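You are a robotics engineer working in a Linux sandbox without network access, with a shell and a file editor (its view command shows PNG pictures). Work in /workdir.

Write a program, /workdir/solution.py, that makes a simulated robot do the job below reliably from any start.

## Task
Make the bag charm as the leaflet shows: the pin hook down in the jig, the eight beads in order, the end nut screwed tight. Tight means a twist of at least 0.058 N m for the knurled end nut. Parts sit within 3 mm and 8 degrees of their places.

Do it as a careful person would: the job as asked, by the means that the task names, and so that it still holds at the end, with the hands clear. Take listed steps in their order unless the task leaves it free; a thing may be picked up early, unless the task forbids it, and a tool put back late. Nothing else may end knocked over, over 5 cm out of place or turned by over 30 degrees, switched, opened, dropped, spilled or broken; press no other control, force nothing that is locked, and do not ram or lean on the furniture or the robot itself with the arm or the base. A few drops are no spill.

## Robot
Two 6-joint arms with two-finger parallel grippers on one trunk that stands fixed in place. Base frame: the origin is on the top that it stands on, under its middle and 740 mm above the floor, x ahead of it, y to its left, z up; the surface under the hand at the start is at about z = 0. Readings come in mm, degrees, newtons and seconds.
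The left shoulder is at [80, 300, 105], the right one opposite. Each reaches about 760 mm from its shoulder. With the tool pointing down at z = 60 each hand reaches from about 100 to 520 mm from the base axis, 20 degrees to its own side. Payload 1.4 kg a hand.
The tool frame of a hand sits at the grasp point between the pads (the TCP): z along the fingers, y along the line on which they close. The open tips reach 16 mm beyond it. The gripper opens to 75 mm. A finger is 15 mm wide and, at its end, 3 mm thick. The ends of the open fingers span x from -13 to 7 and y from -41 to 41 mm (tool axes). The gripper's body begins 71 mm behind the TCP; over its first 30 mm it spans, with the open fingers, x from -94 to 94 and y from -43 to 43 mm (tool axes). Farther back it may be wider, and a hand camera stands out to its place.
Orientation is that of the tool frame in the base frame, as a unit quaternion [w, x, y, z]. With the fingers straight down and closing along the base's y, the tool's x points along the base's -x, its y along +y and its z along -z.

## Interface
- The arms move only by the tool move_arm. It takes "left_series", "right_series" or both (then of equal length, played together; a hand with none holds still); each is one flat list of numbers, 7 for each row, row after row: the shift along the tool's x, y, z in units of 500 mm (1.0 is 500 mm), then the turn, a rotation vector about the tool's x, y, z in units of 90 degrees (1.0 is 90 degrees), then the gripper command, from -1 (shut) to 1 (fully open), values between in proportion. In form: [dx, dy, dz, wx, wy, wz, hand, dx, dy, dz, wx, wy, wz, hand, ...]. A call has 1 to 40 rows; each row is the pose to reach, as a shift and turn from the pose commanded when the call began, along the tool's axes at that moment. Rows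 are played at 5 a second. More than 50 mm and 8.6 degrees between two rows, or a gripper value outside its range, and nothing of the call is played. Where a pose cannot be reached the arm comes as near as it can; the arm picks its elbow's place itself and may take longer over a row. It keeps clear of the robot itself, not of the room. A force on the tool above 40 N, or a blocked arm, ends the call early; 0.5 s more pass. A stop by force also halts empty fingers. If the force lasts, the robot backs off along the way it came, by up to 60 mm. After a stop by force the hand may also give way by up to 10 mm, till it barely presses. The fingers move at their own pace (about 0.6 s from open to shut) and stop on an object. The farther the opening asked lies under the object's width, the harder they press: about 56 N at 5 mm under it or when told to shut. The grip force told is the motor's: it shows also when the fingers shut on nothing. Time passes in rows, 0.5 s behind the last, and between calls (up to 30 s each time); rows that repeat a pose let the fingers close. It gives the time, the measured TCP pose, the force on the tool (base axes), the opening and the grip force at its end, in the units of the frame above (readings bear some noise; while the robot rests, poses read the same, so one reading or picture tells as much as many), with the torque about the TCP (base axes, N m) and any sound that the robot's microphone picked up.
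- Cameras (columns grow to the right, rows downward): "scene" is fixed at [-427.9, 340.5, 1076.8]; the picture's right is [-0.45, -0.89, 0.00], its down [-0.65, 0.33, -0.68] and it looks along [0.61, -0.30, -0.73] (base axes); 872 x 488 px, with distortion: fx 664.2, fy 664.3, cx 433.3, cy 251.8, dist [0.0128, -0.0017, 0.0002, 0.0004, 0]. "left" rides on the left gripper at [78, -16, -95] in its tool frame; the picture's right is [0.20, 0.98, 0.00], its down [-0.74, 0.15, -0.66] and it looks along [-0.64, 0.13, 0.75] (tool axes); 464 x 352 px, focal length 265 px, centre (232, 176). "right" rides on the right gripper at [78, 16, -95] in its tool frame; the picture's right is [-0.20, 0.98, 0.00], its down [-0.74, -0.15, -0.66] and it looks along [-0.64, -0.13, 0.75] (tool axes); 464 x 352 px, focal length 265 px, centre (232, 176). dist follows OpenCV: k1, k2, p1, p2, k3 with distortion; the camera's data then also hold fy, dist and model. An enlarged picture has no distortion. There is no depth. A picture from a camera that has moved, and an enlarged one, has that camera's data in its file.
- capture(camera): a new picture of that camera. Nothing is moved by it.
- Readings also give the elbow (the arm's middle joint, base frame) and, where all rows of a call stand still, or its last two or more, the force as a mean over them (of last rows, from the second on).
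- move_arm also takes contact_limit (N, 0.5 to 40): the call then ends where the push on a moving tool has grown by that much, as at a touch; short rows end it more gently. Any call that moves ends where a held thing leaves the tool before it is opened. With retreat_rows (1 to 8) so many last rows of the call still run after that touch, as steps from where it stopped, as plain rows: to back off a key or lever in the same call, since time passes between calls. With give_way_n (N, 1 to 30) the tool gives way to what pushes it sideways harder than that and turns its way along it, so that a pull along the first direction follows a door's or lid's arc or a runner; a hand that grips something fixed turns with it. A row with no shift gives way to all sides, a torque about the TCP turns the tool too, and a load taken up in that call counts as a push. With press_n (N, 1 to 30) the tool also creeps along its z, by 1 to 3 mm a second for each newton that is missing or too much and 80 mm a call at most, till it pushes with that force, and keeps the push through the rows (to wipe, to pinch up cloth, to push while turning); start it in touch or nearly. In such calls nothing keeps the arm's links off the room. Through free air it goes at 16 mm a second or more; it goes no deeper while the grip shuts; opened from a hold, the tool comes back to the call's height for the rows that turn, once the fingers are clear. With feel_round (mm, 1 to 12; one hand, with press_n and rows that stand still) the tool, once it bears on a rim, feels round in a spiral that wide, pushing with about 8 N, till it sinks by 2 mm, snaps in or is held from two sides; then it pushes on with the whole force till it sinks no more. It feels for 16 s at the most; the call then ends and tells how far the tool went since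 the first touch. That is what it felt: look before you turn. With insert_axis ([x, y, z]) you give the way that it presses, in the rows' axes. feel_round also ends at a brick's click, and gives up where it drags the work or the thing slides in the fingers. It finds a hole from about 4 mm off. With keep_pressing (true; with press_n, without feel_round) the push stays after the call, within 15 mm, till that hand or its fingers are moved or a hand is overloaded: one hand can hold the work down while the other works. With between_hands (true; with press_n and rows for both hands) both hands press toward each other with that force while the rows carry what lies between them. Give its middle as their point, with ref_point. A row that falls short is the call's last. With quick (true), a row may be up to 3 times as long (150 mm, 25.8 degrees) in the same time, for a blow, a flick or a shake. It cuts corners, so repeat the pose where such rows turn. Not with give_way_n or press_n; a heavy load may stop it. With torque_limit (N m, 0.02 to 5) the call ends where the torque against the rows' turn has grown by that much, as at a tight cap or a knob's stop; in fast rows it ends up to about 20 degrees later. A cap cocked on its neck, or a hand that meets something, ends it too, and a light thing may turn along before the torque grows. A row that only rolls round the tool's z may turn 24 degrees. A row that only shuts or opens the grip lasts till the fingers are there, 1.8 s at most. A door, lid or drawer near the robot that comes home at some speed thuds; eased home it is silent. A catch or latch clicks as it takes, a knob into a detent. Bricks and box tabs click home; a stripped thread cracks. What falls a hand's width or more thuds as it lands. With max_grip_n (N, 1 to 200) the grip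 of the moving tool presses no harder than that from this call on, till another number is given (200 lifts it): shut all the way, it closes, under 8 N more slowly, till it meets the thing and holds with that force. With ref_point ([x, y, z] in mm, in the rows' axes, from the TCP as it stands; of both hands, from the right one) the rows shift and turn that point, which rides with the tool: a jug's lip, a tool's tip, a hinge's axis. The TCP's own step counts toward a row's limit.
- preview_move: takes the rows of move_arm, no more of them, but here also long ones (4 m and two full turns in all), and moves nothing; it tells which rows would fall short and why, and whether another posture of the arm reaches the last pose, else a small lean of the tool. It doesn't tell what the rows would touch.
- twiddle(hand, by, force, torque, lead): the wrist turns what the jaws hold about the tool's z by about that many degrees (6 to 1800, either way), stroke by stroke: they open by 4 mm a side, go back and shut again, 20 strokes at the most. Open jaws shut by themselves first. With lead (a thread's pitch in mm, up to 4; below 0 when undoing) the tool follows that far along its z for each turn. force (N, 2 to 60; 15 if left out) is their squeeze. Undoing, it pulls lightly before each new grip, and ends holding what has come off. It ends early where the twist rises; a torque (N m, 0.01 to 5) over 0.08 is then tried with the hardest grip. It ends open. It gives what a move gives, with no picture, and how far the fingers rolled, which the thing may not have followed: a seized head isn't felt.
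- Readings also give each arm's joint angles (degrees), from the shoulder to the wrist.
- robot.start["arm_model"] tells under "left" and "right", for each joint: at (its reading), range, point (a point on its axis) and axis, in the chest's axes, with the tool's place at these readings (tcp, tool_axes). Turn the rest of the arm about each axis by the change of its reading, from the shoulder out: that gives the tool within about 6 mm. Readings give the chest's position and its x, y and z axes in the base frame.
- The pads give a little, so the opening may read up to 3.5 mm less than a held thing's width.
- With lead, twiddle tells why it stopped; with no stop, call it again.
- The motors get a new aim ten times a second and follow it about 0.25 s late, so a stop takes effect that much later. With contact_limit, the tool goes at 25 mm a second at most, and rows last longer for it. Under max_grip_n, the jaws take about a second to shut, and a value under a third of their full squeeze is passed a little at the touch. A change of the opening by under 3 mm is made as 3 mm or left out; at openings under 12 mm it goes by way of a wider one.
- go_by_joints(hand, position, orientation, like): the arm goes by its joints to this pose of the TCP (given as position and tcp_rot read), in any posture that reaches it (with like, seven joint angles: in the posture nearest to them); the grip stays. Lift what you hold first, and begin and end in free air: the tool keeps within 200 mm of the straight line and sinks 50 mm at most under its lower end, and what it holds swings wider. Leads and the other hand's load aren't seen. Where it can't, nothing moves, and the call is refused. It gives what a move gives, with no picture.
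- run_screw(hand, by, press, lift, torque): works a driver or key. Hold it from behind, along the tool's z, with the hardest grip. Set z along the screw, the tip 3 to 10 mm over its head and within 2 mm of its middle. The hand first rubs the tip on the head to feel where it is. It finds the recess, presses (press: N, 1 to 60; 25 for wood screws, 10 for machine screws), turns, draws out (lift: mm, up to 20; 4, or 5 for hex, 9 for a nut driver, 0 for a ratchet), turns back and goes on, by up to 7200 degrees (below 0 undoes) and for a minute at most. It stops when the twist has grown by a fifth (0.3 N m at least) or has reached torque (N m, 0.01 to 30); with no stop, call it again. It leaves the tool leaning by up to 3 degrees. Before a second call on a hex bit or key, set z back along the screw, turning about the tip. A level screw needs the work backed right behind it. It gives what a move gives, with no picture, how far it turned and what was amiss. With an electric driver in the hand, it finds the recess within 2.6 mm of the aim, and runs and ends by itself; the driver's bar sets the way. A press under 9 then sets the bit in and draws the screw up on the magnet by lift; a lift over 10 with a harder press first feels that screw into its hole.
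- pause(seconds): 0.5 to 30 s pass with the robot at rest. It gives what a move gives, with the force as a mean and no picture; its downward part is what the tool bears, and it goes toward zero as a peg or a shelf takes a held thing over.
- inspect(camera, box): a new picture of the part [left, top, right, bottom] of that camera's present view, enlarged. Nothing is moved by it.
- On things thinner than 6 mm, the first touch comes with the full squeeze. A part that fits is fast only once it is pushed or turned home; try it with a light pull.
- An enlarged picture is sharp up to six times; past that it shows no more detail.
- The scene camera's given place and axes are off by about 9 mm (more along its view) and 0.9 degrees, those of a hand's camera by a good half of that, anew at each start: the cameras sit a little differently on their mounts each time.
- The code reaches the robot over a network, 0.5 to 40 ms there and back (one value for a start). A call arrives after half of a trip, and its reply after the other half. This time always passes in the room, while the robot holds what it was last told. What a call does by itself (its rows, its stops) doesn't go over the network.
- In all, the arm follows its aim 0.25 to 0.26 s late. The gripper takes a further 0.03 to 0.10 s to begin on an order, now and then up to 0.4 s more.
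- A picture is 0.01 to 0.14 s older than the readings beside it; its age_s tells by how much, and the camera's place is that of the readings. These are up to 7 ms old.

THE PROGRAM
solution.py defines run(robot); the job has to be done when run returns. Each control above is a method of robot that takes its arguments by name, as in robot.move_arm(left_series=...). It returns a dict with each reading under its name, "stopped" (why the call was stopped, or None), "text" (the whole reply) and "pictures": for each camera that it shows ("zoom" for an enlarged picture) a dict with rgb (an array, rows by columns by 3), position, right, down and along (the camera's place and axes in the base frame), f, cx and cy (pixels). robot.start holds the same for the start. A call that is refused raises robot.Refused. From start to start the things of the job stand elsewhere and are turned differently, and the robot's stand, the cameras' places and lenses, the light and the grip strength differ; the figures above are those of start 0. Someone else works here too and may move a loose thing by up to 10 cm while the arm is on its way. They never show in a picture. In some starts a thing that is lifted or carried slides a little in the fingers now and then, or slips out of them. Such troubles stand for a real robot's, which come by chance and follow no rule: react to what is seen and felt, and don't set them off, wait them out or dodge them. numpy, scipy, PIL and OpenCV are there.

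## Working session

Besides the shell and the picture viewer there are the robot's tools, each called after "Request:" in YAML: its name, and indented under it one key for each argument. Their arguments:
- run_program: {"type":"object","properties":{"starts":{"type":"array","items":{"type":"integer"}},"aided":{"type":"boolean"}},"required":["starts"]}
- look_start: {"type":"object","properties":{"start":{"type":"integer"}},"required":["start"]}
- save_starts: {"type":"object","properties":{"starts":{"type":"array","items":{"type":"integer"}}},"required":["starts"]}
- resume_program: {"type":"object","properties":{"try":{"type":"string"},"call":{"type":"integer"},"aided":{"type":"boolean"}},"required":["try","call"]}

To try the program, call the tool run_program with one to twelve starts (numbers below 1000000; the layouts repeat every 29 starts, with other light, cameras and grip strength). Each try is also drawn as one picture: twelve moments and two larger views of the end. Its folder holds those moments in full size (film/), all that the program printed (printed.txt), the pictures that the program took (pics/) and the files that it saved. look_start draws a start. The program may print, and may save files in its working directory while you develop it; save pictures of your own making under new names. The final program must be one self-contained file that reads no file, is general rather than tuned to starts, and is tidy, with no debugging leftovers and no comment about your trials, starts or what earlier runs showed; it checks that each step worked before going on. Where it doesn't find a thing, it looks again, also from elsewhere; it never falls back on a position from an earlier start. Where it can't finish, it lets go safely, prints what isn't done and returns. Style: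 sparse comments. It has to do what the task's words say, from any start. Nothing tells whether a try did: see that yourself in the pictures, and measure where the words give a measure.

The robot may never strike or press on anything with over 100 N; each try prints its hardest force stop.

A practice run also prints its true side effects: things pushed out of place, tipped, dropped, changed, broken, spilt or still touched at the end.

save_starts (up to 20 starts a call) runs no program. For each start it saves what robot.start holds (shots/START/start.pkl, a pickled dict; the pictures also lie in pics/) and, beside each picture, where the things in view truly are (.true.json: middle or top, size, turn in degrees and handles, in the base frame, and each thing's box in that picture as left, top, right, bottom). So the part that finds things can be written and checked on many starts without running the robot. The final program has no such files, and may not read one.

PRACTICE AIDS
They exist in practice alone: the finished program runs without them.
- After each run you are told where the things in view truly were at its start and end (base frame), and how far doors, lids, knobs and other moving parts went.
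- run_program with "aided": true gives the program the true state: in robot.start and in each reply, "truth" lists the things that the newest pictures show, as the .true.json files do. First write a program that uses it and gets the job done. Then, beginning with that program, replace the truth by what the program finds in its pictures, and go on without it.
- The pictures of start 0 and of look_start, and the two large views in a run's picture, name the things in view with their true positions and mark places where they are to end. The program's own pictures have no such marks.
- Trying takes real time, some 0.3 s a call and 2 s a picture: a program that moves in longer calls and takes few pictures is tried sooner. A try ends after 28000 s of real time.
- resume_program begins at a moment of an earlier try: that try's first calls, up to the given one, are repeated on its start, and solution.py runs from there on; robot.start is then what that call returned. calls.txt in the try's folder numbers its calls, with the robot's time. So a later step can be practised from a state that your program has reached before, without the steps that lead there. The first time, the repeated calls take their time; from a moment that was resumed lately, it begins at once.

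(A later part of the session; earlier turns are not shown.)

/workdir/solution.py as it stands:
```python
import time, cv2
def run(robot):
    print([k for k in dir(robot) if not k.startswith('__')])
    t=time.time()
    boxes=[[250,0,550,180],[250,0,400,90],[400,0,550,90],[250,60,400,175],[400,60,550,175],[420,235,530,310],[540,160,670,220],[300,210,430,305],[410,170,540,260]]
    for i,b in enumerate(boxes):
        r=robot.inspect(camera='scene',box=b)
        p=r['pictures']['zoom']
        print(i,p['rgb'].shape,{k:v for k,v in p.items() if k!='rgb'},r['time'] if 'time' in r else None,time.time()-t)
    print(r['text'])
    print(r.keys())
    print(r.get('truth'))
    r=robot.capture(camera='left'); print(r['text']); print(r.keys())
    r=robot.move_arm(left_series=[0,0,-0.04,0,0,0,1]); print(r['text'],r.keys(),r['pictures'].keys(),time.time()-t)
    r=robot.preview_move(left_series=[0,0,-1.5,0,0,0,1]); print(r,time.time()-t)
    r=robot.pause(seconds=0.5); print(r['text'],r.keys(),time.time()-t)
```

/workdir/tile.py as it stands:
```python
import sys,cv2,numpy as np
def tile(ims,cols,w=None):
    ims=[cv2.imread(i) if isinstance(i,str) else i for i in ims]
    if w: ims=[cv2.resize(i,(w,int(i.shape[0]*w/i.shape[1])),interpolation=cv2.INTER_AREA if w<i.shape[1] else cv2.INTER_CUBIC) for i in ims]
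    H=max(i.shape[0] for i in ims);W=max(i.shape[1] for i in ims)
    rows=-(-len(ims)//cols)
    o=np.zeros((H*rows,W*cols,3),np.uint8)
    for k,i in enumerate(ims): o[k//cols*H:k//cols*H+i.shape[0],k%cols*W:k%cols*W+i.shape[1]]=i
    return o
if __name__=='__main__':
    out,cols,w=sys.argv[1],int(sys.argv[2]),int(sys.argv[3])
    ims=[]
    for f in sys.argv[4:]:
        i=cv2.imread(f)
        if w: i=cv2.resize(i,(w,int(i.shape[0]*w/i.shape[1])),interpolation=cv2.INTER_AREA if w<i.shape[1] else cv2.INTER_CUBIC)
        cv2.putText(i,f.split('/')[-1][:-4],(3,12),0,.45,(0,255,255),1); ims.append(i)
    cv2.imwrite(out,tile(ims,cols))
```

View /workdir/tmp/a.png

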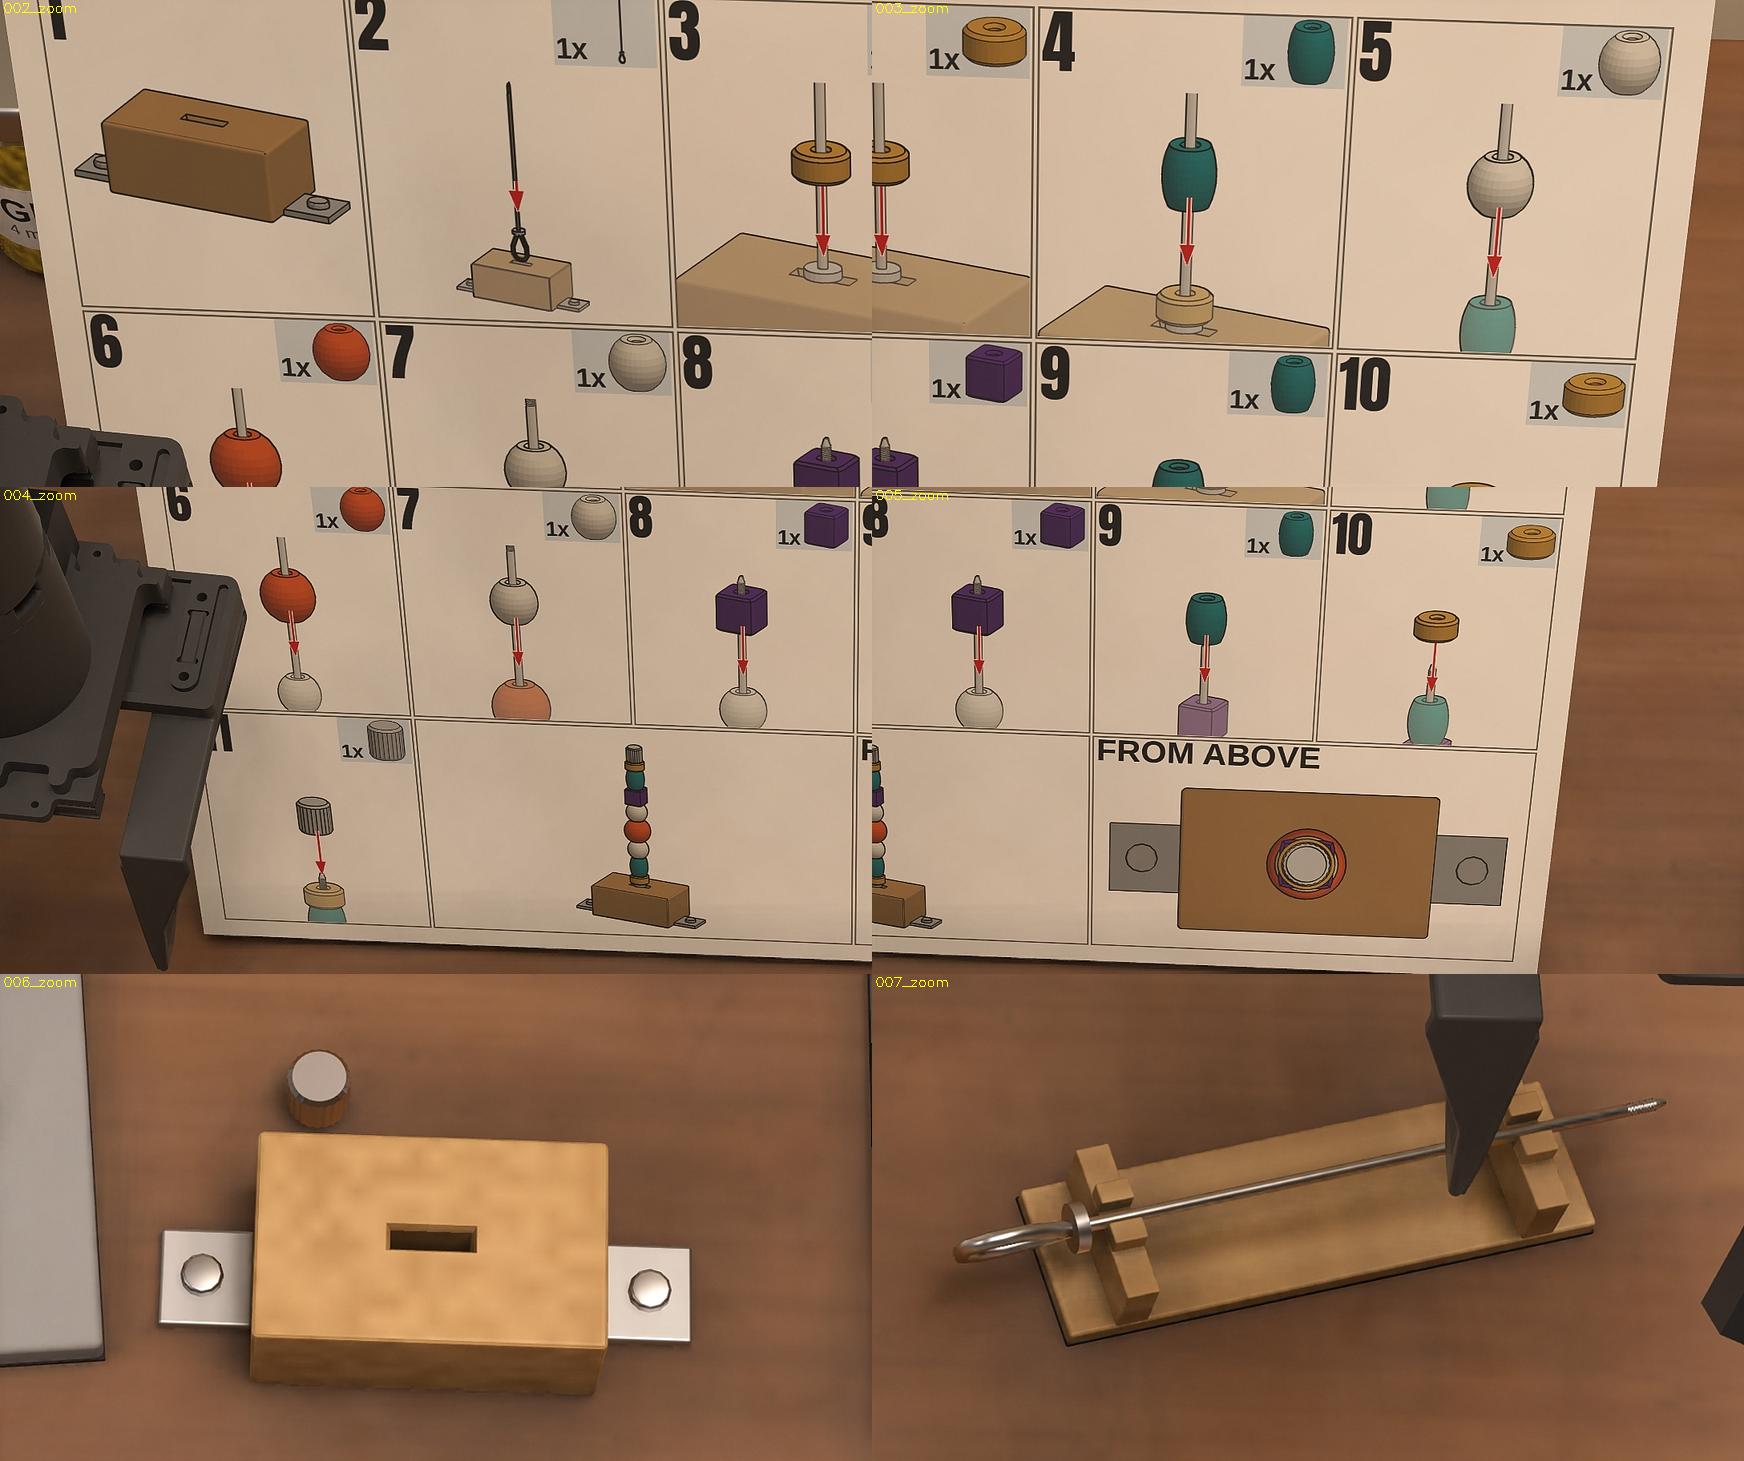

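```bash
cd /workdir; mkdir -p src
cat > src/exp1.py <<'E'
import time, pickle, numpy as np
from scipy.spatial.transform import Rotation as Rot
def quatR(q): return Rot.from_quat([q[1],q[2],q[3],q[0]]).as_matrix()
def Rquat(R):
    q=Rot.from_matrix(R).as_quat(); return [float(q[3]),float(q[0]),float(q[1]),float(q[2])]
DOWN=np.diag([-1.,1,-1])
def orient(yaw,tilt,lean=0):
    return Rot.from_euler('z',yaw,degrees=True).as_matrix()@Rot.from_euler('y',tilt,degrees=True).as_matrix()@Rot.from_euler('x',lean,degrees=True).as_matrix()@DOWN
def run(robot):
    log=[]; cmd={}
    rng=np.random.default_rng(1)
    def strip(r): 
        d={k:v for k,v in r.items() if k not in('pictures',)}
        d['pictures']={c:{k:v for k,v in p.items() if k!='rgb'} for c,p in r.get('pictures',{}).items()}
        return d
    def move(h,p,R,g=1):
        p0,R0=cmd[h]
        d=R0.T@(np.array(p)-p0); w=Rot.from_matrix(R0.T@R).as_rotvec()
        n=int(max(np.linalg.norm(d)/35,np.degrees(np.linalg.norm(w))/7))+2
        rows=[]
        for i in range(1,n+1): rows+=list(d*i/n/500)+list(w*i/n/(np.pi/2))+[g]
        pv=robot.preview_move(**{h+'_series':rows})
        if 'short' in pv['text'] and 'would fall short' in pv['text']: print('skip',pv['text'][:200]); return None
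        r=robot.move_arm(**{h+'_series':rows}); cmd[h]=(np.array(p,float),R)
        return r
    for h,s in(('right',-1),('left',1)):
        p=np.array([330,s*320,250.]);R=orient(0,0)
        t=time.time()
        r=robot.go_by_joints(hand=h,position=list(p),orientation=Rquat(R)); cmd[h]=(p,R)
        print(r['text'],time.time()-t)
    for h,s in(('right',-1),('left',1)):
        for k in range(26):
            yaw=-s*rng.uniform(-30,130); tilt=rng.uniform(-15,45); lean=rng.uniform(-12,12)
            R=orient(yaw,tilt,lean)
            along=R@np.array([-.64,0.13*s,.75]); tgt=np.array([320,s*20,0])+rng.uniform(-40,40,3)*[1,1,0]
            dist=rng.uniform(270,420)
            p=tgt-along*dist-R@np.array([78,-16*s,-95])
            if p[2]<70 or p[0]>400: continue
            t=time.time()
            r=move(h,p,R)
            if r is None: continue
            t1=time.time()
            r2=robot.pause(seconds=1.0)
            c=robot.capture(camera=h)
            print(h,k,p.round(),np.round(np.array(r[h+'_position'])-p,1),np.round(np.array(r2[h+'_position'])-p,1),np.degrees(Rot.from_matrix(quatR(r2[h+'_tcp_rot'])@R.T).as_rotvec()).round(1),r2[h+'_force'],r['stopped'],list(r['pictures']),round(t1-t,1),round(time.time()-t1,1))
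            log.append(dict(h=h,cmd=(p,R),r=strip(r),r2=strip(r2),c=strip(c)))
        move(h,[330,s*320,250.],orient(0,0))
    pickle.dump(dict(log=log,start=strip(robot.start)),open('log.pkl','wb'))
E
cp src/exp1.py solution.py
```

```text
(no output)
```

Request:
run_program:
  starts: [6,7]
  aided: true

```text
start 6: the program crashed; ended at 0 s after 1 calls; force stops 0; side effects: none; picture: runs/004_start6/film.png
truly, at the start (base frame, mm): charm pin middle [446.0, -253.0, 22.0], turned 15.0 degrees; gold disc bead middle [313.0, 67.0, 15.0], turned 126.0 degrees; teal barrel bead middle [420.0, 34.0, 10.0], turned -36.0 degrees; white round bead middle [200.0, 209.0, 9.0], turned 91.0 degrees; large orange bead middle [381.0, -105.0, 12.0], turned -173.0 degrees; white round bead middle [210.0, -81.0, 9.0], turned -160.0 degrees; purple cube bead middle [426.0, 175.0, 9.0], turned -78.0 degrees; teal barrel bead middle [209.0, 3.0, 10.0], turned -151.0 degrees; gold disc bead middle [433.0, -90.0, 5.0], turned 113.0 degrees; knurled end nut middle [327.0, -24.0, 8.0], turned -45.0 degrees; pink round bead middle [335.0, -240.0, 19.0], turned -90.0 degrees; pin rest middle [447.0, -256.0, 13.0], turned -75.0 degrees; bead board middle [305.0, -240.0, 8.0], turned -90.0 degrees; green cube bead middle [335.0, 173.0, 19.0], turned -84.0 degrees; bead board middle [311.0, 115.0, 8.0], turned -84.0 degrees; black barrel bead middle [281.0, 112.0, 20.0], turned -84.0 degrees
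truly, at the end (base frame, mm): charm pin middle [446.0, -253.0, 22.0], turned 15.0 degrees; gold disc bead middle [313.0, 67.0, 15.0], turned 126.0 degrees; teal barrel bead middle [420.0, 34.0, 10.0], turned -36.0 degrees; white round bead middle [200.0, 209.0, 9.0], turned 91.0 degrees; large orange bead middle [381.0, -105.0, 12.0], turned -173.0 degrees; white round bead middle [210.0, -81.0, 9.0], turned -160.0 degrees; purple cube bead middle [426.0, 175.0, 9.0], turned -78.0 degrees; teal barrel bead middle [209.0, 3.0, 10.0], turned -151.0 degrees; gold disc bead middle [433.0, -90.0, 5.0], turned 113.0 degrees; knurled end nut middle [327.0, -24.0, 8.0], turned -45.0 degrees; pink round bead middle [335.0, -240.0, 19.0], turned -90.0 degrees; pin rest middle [447.0, -256.0, 13.0], turned -75.0 degrees; bead board middle [305.0, -240.0, 8.0], turned -90.0 degrees; green cube bead middle [335.0, 173.0, 19.0], turned -84.0 degrees; bead board middle [311.0, 115.0, 8.0], turned -84.0 degrees; black barrel bead middle [281.0, 112.0, 20.0], turned -84.0 degrees
Traceback (most recent call last):
  File "solution.py", line 29, in run
    r=robot.go_by_joints(hand=h,position=list(p),orientation=Rquat(R)); cmd[h]=(p,R)
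Refused: it found no way there; nothing moved

start 7: the program crashed; ended at 0 s after 1 calls; force stops 0; side effects: none; picture: runs/004_start7/film.png
truly, at the start (base frame, mm): charm pin middle [424.0, -208.0, 22.0], turned 14.0 degrees; gold disc bead middle [386.0, -93.0, 5.0], turned 2.0 degrees; teal barrel bead middle [408.0, -320.0, 10.0], turned 93.0 degrees; white round bead middle [142.0, 119.0, 9.0], turned 160.0 degrees; large orange bead middle [187.0, -178.0, 12.0], turned 38.0 degrees; white round bead middle [412.0, -38.0, 9.0], turned 105.0 degrees; purple cube bead middle [395.0, 163.0, 9.0], turned 175.0 degrees; teal barrel bead middle [215.0, 269.0, 10.0], turned -100.0 degrees; gold disc bead middle [276.0, -374.0, 5.0], turned -179.0 degrees; knurled end nut middle [344.0, -177.0, 18.0], turned -97.0 degrees; pink round bead middle [335.0, -240.0, 19.0], turned -90.0 degrees; pin rest middle [425.0, -211.0, 13.0], turned -76.0 degrees; green cube bead middle [335.0, 195.0, 19.0], turned -90.0 degrees; bead board middle [305.0, -240.0, 8.0], turned -90.0 degrees; bead board middle [305.0, 140.0, 8.0], turned -90.0 degrees; black barrel bead middle [275.0, 140.0, 20.0], turned -90.0 degrees
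truly, at the end (base frame, mm): charm pin middle [424.0, -208.0, 22.0], turned 14.0 degrees; gold disc bead middle [386.0, -93.0, 5.0], turned 2.0 degrees; teal barrel bead middle [408.0, -320.0, 10.0], turned 93.0 degrees; white round bead middle [142.0, 119.0, 9.0], turned 160.0 degrees; large orange bead middle [187.0, -178.0, 12.0], turned 38.0 degrees; white round bead middle [412.0, -38.0, 9.0], turned 105.0 degrees; purple cube bead middle [395.0, 163.0, 9.0], turned 175.0 degrees; teal barrel bead middle [215.0, 269.0, 10.0], turned -100.0 degrees; gold disc bead middle [276.0, -374.0, 5.0], turned -179.0 degrees; knurled end nut middle [344.0, -177.0, 18.0], turned -97.0 degrees; pink round bead middle [335.0, -240.0, 19.0], turned -90.0 degrees; pin rest middle [425.0, -211.0, 13.0], turned -76.0 degrees; green cube bead middle [335.0, 195.0, 19.0], turned -90.0 degrees; bead board middle [305.0, -240.0, 8.0], turned -90.0 degrees; bead board middle [305.0, 140.0, 8.0], turned -90.0 degrees; black barrel bead middle [275.0, 140.0, 20.0], turned -90.0 degrees
Traceback (most recent call last):
  File "solution.py", line 29, in run
    r=robot.go_by_joints(hand=h,position=list(p),orientation=Rquat(R)); cmd[h]=(p,R)
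Refused: it found no way there; nothing moved
```

```bash
cd /workdir; ls runs runs/*7; grep -E '^(left|right) [0-9]|skip' runs/*start6/printed.txt -h | cut -c1-200 | head -60
```

```text
runs:
003_start6
004_start6
004_start7

runs/004_start7:
film
film.png
pics
printed.txt
solution.py
```

```bash
cd /workdir; cat > tmp/k.py <<'E'
import pickle,numpy as np
from scipy.spatial.transform import Rotation as Rot
np.set_printoptions(precision=2,suppress=True,linewidth=200)
for s in (0,1,6,11):
  d=pickle.load(open(f'shots/{s}/start.pkl','rb'))
  for h in ('left','right'):
    m=d['arm_model'][h]
    P=np.array(m['point']);A=np.array(m['axis']);tcp=np.array(m['tcp']);T=np.array(m['tool_axes']).T
    q0=np.array([0,0,0,90,90,90,0.])
    R=np.eye(3);t=np.zeros(3);pts=[];ax=[]
    for i in range(7):
        pts.append(R@P[i]+t);ax.append(R@A[i])
        if i==2: continue
        Ri=Rot.from_rotvec(A[i]/np.linalg.norm(A[i])*np.radians(q0[i]-m['at'][i])).as_matrix()
        t=t+R@(P[i]-Ri@P[i]);R=R@Ri
    print(s,h,np.array(pts)[[0,1,3,4,5,6]].ravel(),R@tcp+t,'read-model',np.array(d[h+'_position'])-tcp-d['chest position'])
    if s==0: print(np.array(ax).ravel(),(R@T).ravel())
E
python3 tmp/k.py
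```

```text
0 left [ 60.   300.   -40.9   80.   299.93   0.    80.04 299.93 264.06 324.98 300.01 324.02 364.5  300.06 249.95 324.99 299.98 214.75] [280.98 300.06  83.76] read-model [-0.1  0.3 -0.1]
[ 0.  0. -1. -0.  1.  0.  0.  0.  0. -0.  1.  0. -0.  1.  0.  1.  0. -0.  0. -0.  1.] [-1. -0. -0. -0.  1.  0.  0.  0. -1.]
0 right [  60.   -300.    -40.9    80.   -299.99    0.     79.93 -300.    264.05  324.91 -299.94  324.03  364.44 -300.02  250.04  324.95 -299.95  214.73] [ 281.   -300.03   83.71] read-model [0.1 0.3 0. ]
[ 0.  0.  1. -0.  1.  0.  0.  0.  0. -0.  1. -0. -0.  1.  0. -1. -0. -0.  0. -0. -1.] [-1.  0.  0.  0.  1. -0. -0. -0. -1.]
1 left [ 60.   300.   -40.9   80.   299.98   0.    79.98 299.95 264.06 324.93 300.   324.02 364.41 299.97 250.04 324.96 300.03 214.72] [280.99 299.98  83.7 ] read-model [0.2 0.  0. ]
1 right [  60.   -300.    -40.9    80.   -299.97    0.     79.93 -299.93  264.06  325.04 -299.97  323.98  364.5  -300.    250.04  324.98 -300.    214.67] [ 280.95 -300.05   83.72] read-model [0.  0.  0.1]
6 left [ 60.   300.   -40.9   80.   299.98   0.    79.95 300.   264.07 324.94 299.96 324.01 364.44 300.01 250.11 324.94 300.03 214.71] [280.94 300.02  83.71] read-model [ 0.1 -0.1 -0.1]
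6 right [  60.   -300.    -40.9    80.   -299.98    0.     79.98 -299.94  264.01  324.96 -299.94  324.04  364.48 -300.    250.05  324.98 -299.94  214.73] [ 280.97 -300.04   83.7 ] read-model [ 0.  -0.2 -0.2]
11 left [ 60.   300.   -40.9   79.95 299.99  -0.    80.01 299.95 264.06 325.01 299.98 324.09 364.48 299.97 250.08 324.99 300.04 214.79] [281.02 300.    83.78] read-model [ 0.  -0.1  0.1]
11 right [  60.   -300.    -40.9    80.   -299.97    0.     79.95 -299.98  264.07  324.96 -299.9   323.98  364.45 -299.95  249.99  325.01 -300.01  214.67] [ 280.95 -300.     83.69] read-model [-0.1  0.1  0.1]
```

```bash
cd /workdir
cat > src/kin.py <<'E'
import numpy as np
from scipy.spatial.transform import Rotation as Rot

SIDE = {"left": 1, "right": -1}
DOWN = np.diag([-1.0, 1.0, -1.0])
UP = np.array([0.0, 0.0, 1.0])


def rx(a):
    c, s = np.cos(a), np.sin(a)
    return np.array([[1, 0, 0], [0, c, -s], [0, s, c]])


def ry(a):
    c, s = np.cos(a), np.sin(a)
    return np.array([[c, 0, s], [0, 1, 0], [-s, 0, c]])


def rz(a):
    c, s = np.cos(a), np.sin(a)
    return np.array([[c, -s, 0], [s, c, 0], [0, 0, 1]])


def unit(v):
    return v / np.linalg.norm(v)


def rotvec(R):
    return Rot.from_matrix(R).as_rotvec()


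def turn(v):
    return Rot.from_rotvec(v).as_matrix()


def from_quat(q):
    return Rot.from_quat([q[1], q[2], q[3], q[0]]).as_matrix()


def orient(yaw, tilt):
    """Tool axes: heading yaw, leaning about the closing line by tilt (degrees, fingers ahead)."""
    return rz(np.radians(yaw)) @ ry(-np.radians(tilt)) @ DOWN


def joints_of(hand, reading):
    a = np.radians(reading[hand + "_joint angles"])
    s = -SIDE[hand]
    return np.array([s * a[0], a[1], a[3], a[4], s * (a[5] - np.pi / 2), s * a[6]])


def joint_limits(hand):
    yaw = [-148, 173] if hand == "right" else [-173, 148]
    return np.radians([yaw, [-88, 118], [2, 175], [-88, 88], [-88, 88], [-118, 118]])


def chain(hand, q):
    """Shoulder, elbow, wrist, wrist centre and TCP, and the tool's axes."""
    R = rz(q[0])
    shoulder = np.array([60.0, 300.0 * SIDE[hand], 105.0]) + R @ [20, 0, 0]
    elbow = shoulder + R @ ry(q[1]) @ [0, 0, 264]
    wrist = elbow + R @ ry(q[1] + q[2] - np.pi / 2) @ [245, 0, 60]
    R = R @ ry(q[1] + q[2] + q[3] - np.pi)
    centre = wrist + R @ [0, 0, -74]
    R = R @ rx(-q[4]) @ rz(-q[5])
    return np.array([shoulder, elbow, wrist, centre, centre + R @ [-44, 0, -166.3]]), R @ DOWN


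def fk(hand, q):
    points, R = chain(hand, q)
    return points[4], R


def ik(hand, p, R):
    """Joint angles for a pose, and their least distance to a limit in degrees."""
    R = R @ DOWN
    c = p - R @ [-44, 0, -166.3] - [60.0, 300.0 * SIDE[hand], 105.0]
    yaw = np.arctan2(c[1], c[0])
    M = rz(-yaw) @ R
    pitch = np.arctan2(M[0, 2], M[2, 2])
    x = np.hypot(c[0], c[1]) - 20 + 74 * np.sin(pitch)
    z = c[2] + 74 * np.cos(pitch)
    fore, far = np.hypot(245, 60), np.hypot(x, z)
    cos_bend = (far ** 2 - 264 ** 2 - fore ** 2) / (2 * 264 * fore)
    bend = np.arccos(np.clip(cos_bend, -1, 1))
    shoulder = np.arctan2(x, z) - np.arctan2(fore * np.sin(bend), 264 + fore * np.cos(bend))
    elbow = bend + np.arctan2(60, 245)
    q = np.array([yaw, shoulder, elbow, pitch + np.pi - shoulder - elbow,
                  np.arcsin(np.clip(M[1, 2], -1, 1)), -np.arctan2(M[1, 0], M[1, 1])])
    limits = joint_limits(hand)
    margin = np.degrees(min((q - limits[:, 0]).min(), (limits[:, 1] - q).min(), bend - 0.3))
    return q, margin - 100 * max(0.0, cos_bend - 1)
E
cat > tmp/k.py <<'E'
import sys,pickle;sys.path.insert(0,'src')
from kin import *
np.set_printoptions(precision=2,suppress=True,linewidth=200)
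for s in (0,11):
  d=pickle.load(open(f'shots/{s}/start.pkl','rb'))
  for h in SIDE:
    q=joints_of(h,d);p,R=fk(h,q);print(p-d[h+'_position'],np.degrees(rotvec(R.T@from_quat(d[h+'_tcp_rot']))),np.degrees(ik(h,p,R)[0]-q))
for jig in ([305,0],[205,-50],[305,150],[350,5]):
  for z in (180,):
    print(jig,z,'right arm; radial yaw',np.degrees(np.arctan2(jig[1]+300,jig[0]-60)))
    for tilt in (-60,-45,-30,-15,0,5,10,15,20,30,45,60,75,90):
        print('%4d'%tilt,''.join('#' if ik('right',np.array([*jig,z]),orient(y,tilt))[1]>3 else '.' for y in range(-180,180,5)))
E
python3 tmp/k.py
```

```text
[ 0.23 -0.42 -0.23] [-0.01  0.01  0.01] [ 0. -0.  0. -0.  0.  0.]
[ 0.09  0.08 -0.4 ] [-0.03 -0.    0.11] [ 0. -0.  0. -0.  0.  0.]
[-0.03  0.25 -0.11] [ 0.02 -0.02  0.01] [ 0.  0. -0.  0.  0.  0.]
[ 0.23 -0.1   0.08] [-0.03  0.14  0.02] [ 0. -0.  0. -0.  0.  0.]
[305, 0] 180 right arm; radial yaw 50.76263288659845
 -60 .....................#####..........................................####
 -45 #....................#####.........................................#####
 -30 .....................#####..........................................####
 -15 .....................###.............................................###
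   0 ........................................................................
   5 ........................................................................
  10 ........................................................................
  15 .....................................###################................
  20 ..................................#########################.............
  30 .................................############################...........
  45 ................................#############################...........
  60 ................................#############################...........
  75 .................................############################...........
  90 ...................................########################.............
[205, -50] 180 right arm; radial yaw 59.88626684901757
 -60 ####.................######...........................................##
 -45 ####.................#######.........................................###
 -30 ###...................######.........................................###
 -15 ##....................######.........................................###
   0 ........................................................................
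   5 ...........................................###########..................
  10 ...................................###########################..........
  15 ..................................#############################.........
  20 .................................###############################........
  30 .................................###############################........
  45 ..................................#############################.........
  60 ...................................###########################..........
  75 ....................................#########################...........
  90 ......................................####################..............
[305, 150] 180 right arm; radial yaw 61.43416320625343
 -60 #.......................###............................................#
 -45 ##......................##.............................................#
 -30 .#......................................................................
 -15 ........................................................................
   0 ........................................................................
   5 ........................................................................
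  10 ........................................................................
  15 ........................................................................
  20 ........................................................................
  30 ........................................................................
  45 ......................................######################............
  60 ....................................##########################..........
  75 ...................................############################.........
  90 ....................................##########################..........
[350, 5] 180 right arm; radial yaw 46.44412553093584
 -60 .....................####..........................................####.
 -45 ....................#####..........................................####.
 -30 ....................####...........................................####.
 -15 .....................#................................................#.
   0 ........................................................................
   5 ........................................................................
  10 ........................................................................
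  15 .............................................##.........................
  20 ....................................###################.................
  30 .................................##########################.............
  45 ................................############################............
  60 ...............................#############################............
  75 ................................############################............
  90 .................................#########################..............
```

```bash
cd /workdir; cat > src/exp1.py <<'E'
import time, pickle
def Rquat(R):
    q=Rot.from_matrix(R).as_quat(); return [float(q[3]),float(q[0]),float(q[1]),float(q[2])]
def run(robot):
    log=[]; cmd={}
    rng=np.random.default_rng(1)
    def strip(r): 
        d={k:v for k,v in r.items() if k not in('pictures',)}
        d['pictures']={c:{k:v for k,v in p.items() if k!='rgb'} for c,p in r.get('pictures',{}).items()}
        return d
    def move(h,p,R,g=1):
        p0,R0=cmd[h]
        qa,qb=ik(h,p0,R0)[0],ik(h,p,R)[0]
        n=int(np.degrees(abs(qb-qa)).sum()/9)+2
        rows=[]
        for i in range(1,n+1):
            pi,Ri=fk(h,qa+(qb-qa)*i/n)
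            rows+=list(R0.T@(pi-p0)/500)+list(rotvec(R0.T@Ri)/(np.pi/2))+[g]
        if n>40: return None
        try: r=robot.move_arm(**{h+'_series':rows})
        except robot.Refused as e: print('skip',e); return None
        cmd[h]=(np.array(p,float),R)
        return r
    for h,s in(('right',-1),('left',1)):
        p=np.array([300,s*320,200.]);R=orient(0,15)
        t=time.time()
        r=robot.go_by_joints(hand=h,position=list(p),orientation=Rquat(R)); cmd[h]=(p,R)
        print(r['text'],time.time()-t)
    for h,s in(('right',-1),('left',1)):
        k=0
        while k<24:
            yaw=-s*rng.uniform(-30,130); tilt=rng.uniform(-15,40)
            R=orient(yaw,tilt)@rx(rng.uniform(-.2,.2))
            along=R@np.array([-.64,0.13*s,.75]); tgt=np.array([320,s*20,0])+rng.uniform(-120,120,3)*[1,1,0]
            dist=rng.uniform(270,460)
            p=tgt-along*dist-R@np.array([78,-16*s,-95])
            if p[2]<80 or p[0]>380 or p[0]<150 or p[1]*s<-50 or ik(h,p,R)[1]<5: continue
            t=time.time()
            r=move(h,p,R)
            if r is None: continue
            k+=1
            t1=time.time()
            r2=robot.pause(seconds=1.0)
            c=robot.capture(camera=h)
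            print(h,k,p.round(),np.round(np.array(r[h+'_position'])-p,1),np.round(np.array(r2[h+'_position'])-p,1),np.degrees(joints_of(h,r2)-ik(h,p,R)[0]).round(1),r2[h+'_force'],r['stopped'],list(r['pictures']),round(t1-t,1),round(time.time()-t1,1))
            log.append(dict(h=h,cmd=(p,R),r=strip(r),r2=strip(r2),c=strip(c)))
        move(h,np.array([300,s*320,200.]),orient(0,15))
    pickle.dump(dict(log=log,start=strip(robot.start)),open('log.pkl','wb'))
E
cat src/kin.py src/exp1.py > solution.py
```

```text
(no output)
```

Request:
run_program:
  starts: [6,7]
  aided: true

```text
start 6: the program ran to its end; ended at 277 s after 148 calls; force stops 0; side effects: none; picture: runs/005_start6/film.png
truly, at the start (base frame, mm): charm pin middle [446.0, -253.0, 22.0], turned 15.0 degrees; gold disc bead middle [313.0, 67.0, 15.0], turned 126.0 degrees; teal barrel bead middle [420.0, 34.0, 10.0], turned -36.0 degrees; white round bead middle [200.0, 209.0, 9.0], turned 91.0 degrees; large orange bead middle [381.0, -105.0, 12.0], turned -173.0 degrees; white round bead middle [210.0, -81.0, 9.0], turned -160.0 degrees; purple cube bead middle [426.0, 175.0, 9.0], turned -78.0 degrees; teal barrel bead middle [209.0, 3.0, 10.0], turned -151.0 degrees; gold disc bead middle [433.0, -90.0, 5.0], turned 113.0 degrees; knurled end nut middle [327.0, -24.0, 8.0], turned -45.0 degrees; pink round bead middle [335.0, -240.0, 19.0], turned -90.0 degrees; pin rest middle [447.0, -256.0, 13.0], turned -75.0 degrees; bead board middle [305.0, -240.0, 8.0], turned -90.0 degrees; green cube bead middle [335.0, 173.0, 19.0], turned -84.0 degrees; bead board middle [311.0, 115.0, 8.0], turned -84.0 degrees; black barrel bead middle [281.0, 112.0, 20.0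], turned -84.0 degrees
truly, at the end (base frame, mm): charm pin middle [446.0, -253.0, 22.0], turned 15.0 degrees; gold disc bead middle [313.0, 67.0, 15.0], turned 126.0 degrees; teal barrel bead middle [420.0, 34.0, 10.0], turned -36.0 degrees; white round bead middle [200.0, 209.0, 9.0], turned 91.0 degrees; large orange bead middle [381.0, -105.0, 12.0], turned -173.0 degrees; white round bead middle [210.0, -81.0, 9.0], turned -160.0 degrees; purple cube bead middle [426.0, 175.0, 9.0], turned -78.0 degrees; teal barrel bead middle [209.0, 3.0, 10.0], turned -151.0 degrees; gold disc bead middle [433.0, -90.0, 5.0], turned 113.0 degrees; knurled end nut middle [327.0, -24.0, 8.0], turned -45.0 degrees; pink round bead middle [335.0, -240.0, 19.0], turned -90.0 degrees; pin rest middle [447.0, -256.0, 13.0], turned -75.0 degrees; bead board middle [305.0, -240.0, 8.0], turned -90.0 degrees; green cube bead middle [335.0, 173.0, 19.0], turned -84.0 degrees; black barrel bead middle [281.0, 112.0, 20.0], turned -84.0 degrees; bead board middle [311.0, 115.0, 8.0], turned -84.0 degrees
.9, 0.5, 0.1] None [] 1.6 1.2
left 5 [225.  60.  86.] [-0.7  0.4 -0.3] [-0.7  0.4 -0.3] [ 0.1 -0.2  0.2 -0.2  0.1  0. ] [-0.2, 1.1, 0.1] None [] 2.7 1.5
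left 6 [153. -42. 149.] [-1.1 -0.3  0.2] [-1.2 -0.4  0.3] [-0.2 -0.1  0.  -0.1  0.1  0.1] [0.0, 2.1, -0.4] None [] 2.8 1.1
left 7 [301.  28.  96.] [-0.9 -0.2 -0.1] [-0.8 -0.2  0. ] [-0.1  0.1 -0.1  0.2 -0.1 -0.3] [-1.9, 1.8, -0.6] None [] 3.7 1.4
left 8 [180. 264. 125.] [ 1.3 -0.2 -0.3] [ 1.3 -0.2 -0.3] [-0.3  0.1  0.1 -0.4 -0.3 -0.1] [1.0, 0.5, 1.6] None [] 3.5 1.3
left 9 [190.  31. 139.] [ 0.2  1.3 -0.4] [ 0.2  0.6 -0.8] [ 0.2  0.   0.1 -0.1  0.3  0.3] [-0.4, 1.1, -1.0] None [] 4.3 1.6
left 10 [188. -48. 153.] [ 0.8  0.3 -0.1] [0.8 0.3 0. ] [ 0.1 -0.4  0.5 -0.5 -0.   0.3] [-1.0, 2.9, -1.5] None [] 1.9 1.3
left 11 [154. 147.  90.] [ 0.1 -0.1 -0.4] [ 0.1 -0.  -0.4] [ 0.   0.2  0.  -0.  -0.1 -0.1] [0.1, -1.5, 0.6] None [] 3.8 1.9
left 12 [227.  41.  92.] [-1.1 -0.4 -0. ] [-1.  -0.5  0.1] [-0.1 -0.2  0.4 -0.3  0.3  0.3] [-1.5, 1.5, -0.8] None [] 2.4 1.1
left 13 [212.  33. 144.] [0.8 1.  0.6] [1.  1.1 0.5] [ 0.2 -0.1 -0.   0.1  0.   0.5] [0.1, -3.7, 1.2] None [] 1.1 1.6
left 14 [374. 152.  86.] [-0.1 -0.   1. ] [-0.2  0.1  1. ] [-0.2 -0.2  0.1  0.1 -0.4 -0.2] [-1.4, -0.1, 0.7] None [] 3.3 1.2
left 15 [223.  88. 169.] [-0.6  0.4  0.3] [-0.5  0.3  0.4] [ 0.1 -0.1  0.1  0.   0.3  0.5] [-0.7, 1.3, -0.4] None [] 2.9 1.5
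left 16 [287.  75. 101.] [-0.3  0.3  1.4] [-0.3  0.3  1.3] [-0.  -0.2 -0.1  0.3 -0.2 -0.1] [0.1, 0.0, -0.2] None [] 1.9 1.3
left 17 [194. 204. 135.] [ 1.1 -2.7  0.3] [ 1.  -2.7  0.2] [-0.5  0.3 -0.3 -0.3 -0.  -0.5] [-0.9, 0.1, 0.7] None [] 1.9 1.4
left 18 [171. -45. 136.] [-0.3  0.6  0.4] [-0.5 -0.6  0.6] [-0.1 -0.1  0.  -0.   0.   0. ] [-1.3, 3.1, -0.2] None [] 3.6 1.6
left 19 [363. 142. 106.] [2.4 0.1 1.5] [2.5 0.1 1.5] [ 0.1  0.5 -1.   0.5 -0.2  0.1] [-1.9, -0.2, 0.0] None [] 3.3 1.3
left 20 [153.  76. 114.] [ 1.3 -1.7  0.1] [ 0.7 -1.5 -0. ] [-0.   0.  -0.1 -0.3  0.   0. ] [1.2, -0.8, 0.6] None [] 2.6 1.4
left 21 [169. 108. 170.] [-1.5 -1.  -0.9] [-1.3 -0.8 -0.8] [-0.2 -0.   0.3 -0.2  0.1 -0.4] [0.5, -0.7, 0.0] None [] 1.1 1.2
left 22 [364. 221. 121.] [-1.4  0.6 -1.3] [-1.2  1.  -1.2] [ 0.2 -0.2  0.5 -0.2  0.2  0.1] [-0.6, -0.3, 0.3] None [] 3.1 1.2
left 23 [221.  50. 100.] [ 0.4 -0.7  0.1] [ 0.1 -0.9 -0. ] [-0.1  0.3 -0.4  0.2  0.   0.2] [-0.8, 1.9, 0.7] None [] 3.0 1.5
left 24 [299. 165. 125.] [-0.3  0.1 -0.1] [-0.3  0.1 -0. ] [-0.2  0.1 -0.1  0.1 -0.3 -0.3] [-1.1, -1.0, -1.3] None [] 3.0 1.3

start 7: the program ran to its end; ended at 274 s after 148 calls; force stops 0; side effects: none; picture: runs/005_start7/film.png
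truly, at the start (base frame, mm): charm pin middle [424.0, -208.0, 22.0], turned 14.0 degrees; gold disc bead middle [386.0, -93.0, 5.0], turned 2.0 degrees; teal barrel bead middle [408.0, -320.0, 10.0], turned 93.0 degrees; white round bead middle [142.0, 119.0, 9.0], turned 160.0 degrees; large orange bead middle [187.0, -178.0, 12.0], turned 38.0 degrees; white round bead middle [412.0, -38.0, 9.0], turned 105.0 degrees; purple cube bead middle [395.0, 163.0, 9.0], turned 175.0 degrees; teal barrel bead middle [215.0, 269.0, 10.0], turned -100.0 degrees; gold disc bead middle [276.0, -374.0, 5.0], turned -179.0 degrees; knurled end nut middle [344.0, -177.0, 18.0], turned -97.0 degrees; pink round bead middle [335.0, -240.0, 19.0], turned -90.0 degrees; pin rest middle [425.0, -211.0, 13.0], turned -76.0 degrees; green cube bead middle [335.0, 195.0, 19.0], turned -90.0 degrees; bead board middle [305.0, -240.0, 8.0], turned -90.0 degrees; bead board middle [305.0, 140.0, 8.0], turned -90.0 degrees; black barrel bead middle [275.0, 140.0, 20.0], turned -90.0 degrees
truly, at the end (base frame, mm): charm pin middle [424.0, -208.0, 22.0], turned 14.0 degrees; gold disc bead middle [386.0, -93.0, 5.0], turned 2.0 degrees; teal barrel bead middle [408.0, -320.0, 10.0], turned 93.0 degrees; white round bead middle [142.0, 119.0, 9.0], turned 160.0 degrees; large orange bead middle [187.0, -178.0, 12.0], turned 38.0 degrees; white round bead middle [412.0, -38.0, 9.0], turned 105.0 degrees; purple cube bead middle [395.0, 163.0, 9.0], turned 175.0 degrees; teal barrel bead middle [215.0, 269.0, 10.0], turned -100.0 degrees; gold disc bead middle [276.0, -374.0, 5.0], turned -179.0 degrees; knurled end nut middle [344.0, -177.0, 18.0], turned -97.0 degrees; pink round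 bead middle [335.0, -240.0, 19.0], turned -90.0 degrees; green cube bead middle [335.0, 195.0, 19.0], turned -90.0 degrees; bead board middle [305.0, -240.0, 8.0], turned -90.0 degrees; pin rest middle [425.0, -211.0, 13.0], turned -76.0 degrees; black barrel bead middle [275.0, 140.0, 20.0], turned -90.0 degrees; bead board middle [305.0, 140.0, 8.0], turned -90.0 degrees
-0.7, 0.4] None [] 1.6 1.4
left 5 [225.  60.  86.] [-0.3  0.2 -0. ] [-0.3  0.1 -0. ] [-0.  -0.  -0.1  0.   0.1  0.3] [-1.5, 1.6, -0.9] None [] 2.6 1.7
left 6 [153. -42. 149.] [-1.4  0.1 -0.3] [-1.4 -0.1 -0.3] [-0.1 -0.2  0.2 -0.1  0.4  0.1] [-0.3, 1.1, -0.8] None [] 2.8 1.2
left 7 [301.  28.  96.] [-1.3  0.2 -1.5] [-1.   0.1 -1.7] [-0.1 -0.2  0.6 -0.6 -0.2 -0.2] [0.1, -1.4, 0.4] None [] 3.3 1.6
left 8 [180. 264. 125.] [-0.3 -0.7 -0.6] [-0.3 -0.6 -0.6] [-1.  -0.3  0.2 -0.4 -0.7 -1.1] [-0.1, -0.4, 0.5] None [] 3.6 1.4
left 9 [190.  31. 139.] [-0.5  1.7  0.3] [-0.6  1.6  0.3] [ 0.2 -0.3  0.1  0.2  0.4  0.5] [-0.2, 1.6, -0.5] None [] 4.1 1.6
left 10 [188. -48. 153.] [-1.2  1.2  0. ] [-1.2  1.1  0. ] [-0.1 -0.6  0.8 -0.4  0.1  0.2] [-0.3, 1.7, -1.2] None [] 2.1 1.2
left 11 [154. 147.  90.] [1.9 0.7 0.3] [2.  0.7 0.3] [ 0.6  0.  -0.1 -0.  -0.   0.4] [-0.3, -1.3, 0.5] None [] 3.7 2.0
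left 12 [227.  41.  92.] [-1.  -1.8 -0.7] [-0.8 -1.9 -0.6] [-0.3  0.3 -0.2 -0.   0.1 -0.1] [-1.6, 2.0, -0.9] None [] 2.5 1.1
left 13 [212.  33. 144.] [-0.3  0.2 -1.4] [-0.4 -0.1 -1. ] [-0.3  0.   0.1 -0.  -0.5 -0.1] [-0.4, -0.4, -0.9] None [] 1.0 1.7
left 14 [374. 152.  86.] [ 0.5 -1.4  1.7] [ 0.6 -1.   1.8] [-0.2 -0.2 -0.2 -0.  -0.3 -0.4] [-1.1, -0.5, -0.7] None [] 3.8 1.3
left 15 [223.  88. 169.] [ 1.3 -1.9 -0.2] [ 1.2 -1.9 -0.3] [ 0.1  0.5 -0.4 -0.1  0.4  0.2] [1.6, -1.0, 0.7] None [] 2.8 1.5
left 16 [287.  75. 101.] [ 1.   1.4 -0.1] [ 1.2  1.3 -0.2] [ 0.3  0.1 -0.1  0.2 -0.2  0.2] [-1.3, 0.5, -0.4] None [] 1.9 1.4
left 17 [194. 204. 135.] [ 0.4  1.3 -1.7] [ 0.4  1.4 -1.8] [ 0.3 -0.2  0.5 -0.3 -0.1  0.3] [0.7, -1.4, 1.0] None [] 2.1 1.4
left 18 [171. -45. 136.] [ 0.2  0.8 -0.4] [ 0.2  0.8 -0.4] [ 0.1  0.   0.1 -0.   0.2  0.3] [-0.9, 2.0, -1.0] None [] 3.7 1.6
left 19 [363. 142. 106.] [0.6 0.4 0.9] [0.7 0.6 0.8] [ 0.1  0.1 -0.4  0.3 -0.1 -0. ] [0.3, -0.3, -0.4] None [] 3.4 1.4
left 20 [153.  76. 114.] [-0.1  0.5 -0.7] [-0.4  0.8 -0.9] [ 0.1 -0.3  0.5 -0.3  0.1  0.1] [2.4, -1.3, 0.8] None [] 2.8 1.6
left 21 [169. 108. 170.] [-0.2  0.3 -1.4] [-0.2  0.4 -1.6] [-0.  -0.1  0.5 -0.3  0.   0.2] [0.8, -0.8, 1.2] None [] 1.2 1.3
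left 22 [364. 221. 121.] [-1.7  1.4  0.8] [-1.6  1.5  0.8] [ 0.3 -0.2 -0.   0.4  0.1 -0. ] [-2.1, -0.1, -0.4] None [] 2.9 1.2
left 23 [221.  50. 100.] [ 0.6  0.5 -0. ] [0.5 0.4 0.2] [ 0.1  0.1 -0.2  0.1  0.   0.4] [-1.1, 1.7, -0.9] None [] 3.0 1.9
left 24 [299. 165. 125.] [0.5 1.2 0.3] [0.7 1.5 0.3] [ 0.3  0.1 -0.2  0.2 -0.2  0.2] [-0.4, -0.2, -0.2] None [] 2.9 1.3
```

```bash
cd /workdir; cat > tmp/k.py <<'E'
import sys,pickle;sys.path.insert(0,'src')
from kin import *
from scipy.optimize import least_squares
np.set_printoptions(precision=2,suppress=True,linewidth=200)
for s in (6,7):
  L=pickle.load(open(f'runs/005_start{s}/log.pkl','rb'))['log']
  if s==6: print(L[0]['c']['truth'][:3], L[0]['c']['pictures'])
  for h in SIDE:
    for e in L:
        if e['h']!=h: continue
        p=e['c']['pictures'][h]; 
        X=[];U=[]
        for t in e['c']['truth']:
            if 'box' in t and ('bead' in t['name'] or 'nut' in t['name']) and max(t['size'])<30:
                X.append(t['centre']);U.append(t['box'])
        print(len(X),end=' ')
E
python3 tmp/k.py; ls runs/005_start6/pics | head -12
```

```text
[{'name': 'charm pin', 'centre': [446.0, -253.0, 22.0], 'size': [18.0, 12.0, 174.0], 'yaw': 15.0, 'tilt': 90, 'foot_top_z': [11.0, 32.0]}, {'name': 'gold disc bead', 'centre': [313.0, 67.0, 15.0], 'size': [19.0, 19.0, 9.0], 'yaw': 126.0, 'tilt': 0, 'foot_top_z': [10.0, 19.0]}, {'name': 'teal barrel bead', 'centre': [420.0, 34.0, 10.0], 'size': [18.0, 18.0, 20.0], 'yaw': -36.0, 'tilt': 0, 'foot_top_z': [0.0, 20.0]}] {'right': {'position': array([ 106.4, -215.6,  238. ]), 'right': array([-0.44,  0.87,  0.23]), 'down': array([0.61, 0.1 , 0.79]), 'along': array([ 0.66,  0.48, -0.57]), 'f': 265.3, 'cx': 232.0, 'cy': 176.0, 'age_s': 0.041}}
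0 0 0 0 0 0 0 0 0 0 0 0 0 0 0 0 0 0 0 0 0 0 0 0 0 0 0 0 0 0 0 0 0 0 0 0 0 0 0 0 0 0 0 0 0 0 0 0 0 0 0 0 0 0 0 0 0 0 0 0 0 0 0 0 0 0 0 0 0 0 0 0 0 0 0 0 0 0 0 0 0 0 0 0 0 0 0 0 0 0 0 0 0 0 0 0 000_left.json
000_left.png
000_right.json
000_right.png
000_scene.json
000_scene.png
006_right.json
006_right.png
010_right.json
010_right.png
013_right.json
013_right.png
```

```bash
cd /workdir; cat > tmp/k.py <<'E'
import sys,pickle,glob,cv2;sys.path.insert(0,'src');sys.path.insert(0,'.')
from kin import *
from tile import tile
ims=[]
for s in (6,7):
  L=pickle.load(open(f'runs/005_start{s}/log.pkl','rb'))['log']
  fs=[f for f in sorted(glob.glob(f'runs/005_start{s}/pics/*.png')) if '000_' not in f]
  assert len(fs)==len(L)
  for i in (0,5,10,26,31,40):
        e=L[i];h=e['h'];p=e['c']['pictures'][h];im=cv2.imread(fs[i])
        Rc=np.array([p['right'],p['down'],p['along']])
        for t in e['c']['truth']:
            if max(t['size'])<30:
                x=Rc@(t['centre']-p['position'])
                if x[2]>0: cv2.circle(im,(int(x[0]/x[2]*p['f']+p['cx']),int(x[1]/x[2]*p['f']+p['cy'])),3,(0,255,0),1)
        ims.append(im)
cv2.imwrite('tmp/a.png',tile(ims,4))
E
python3 tmp/k.py
```

```text
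(no output)
```

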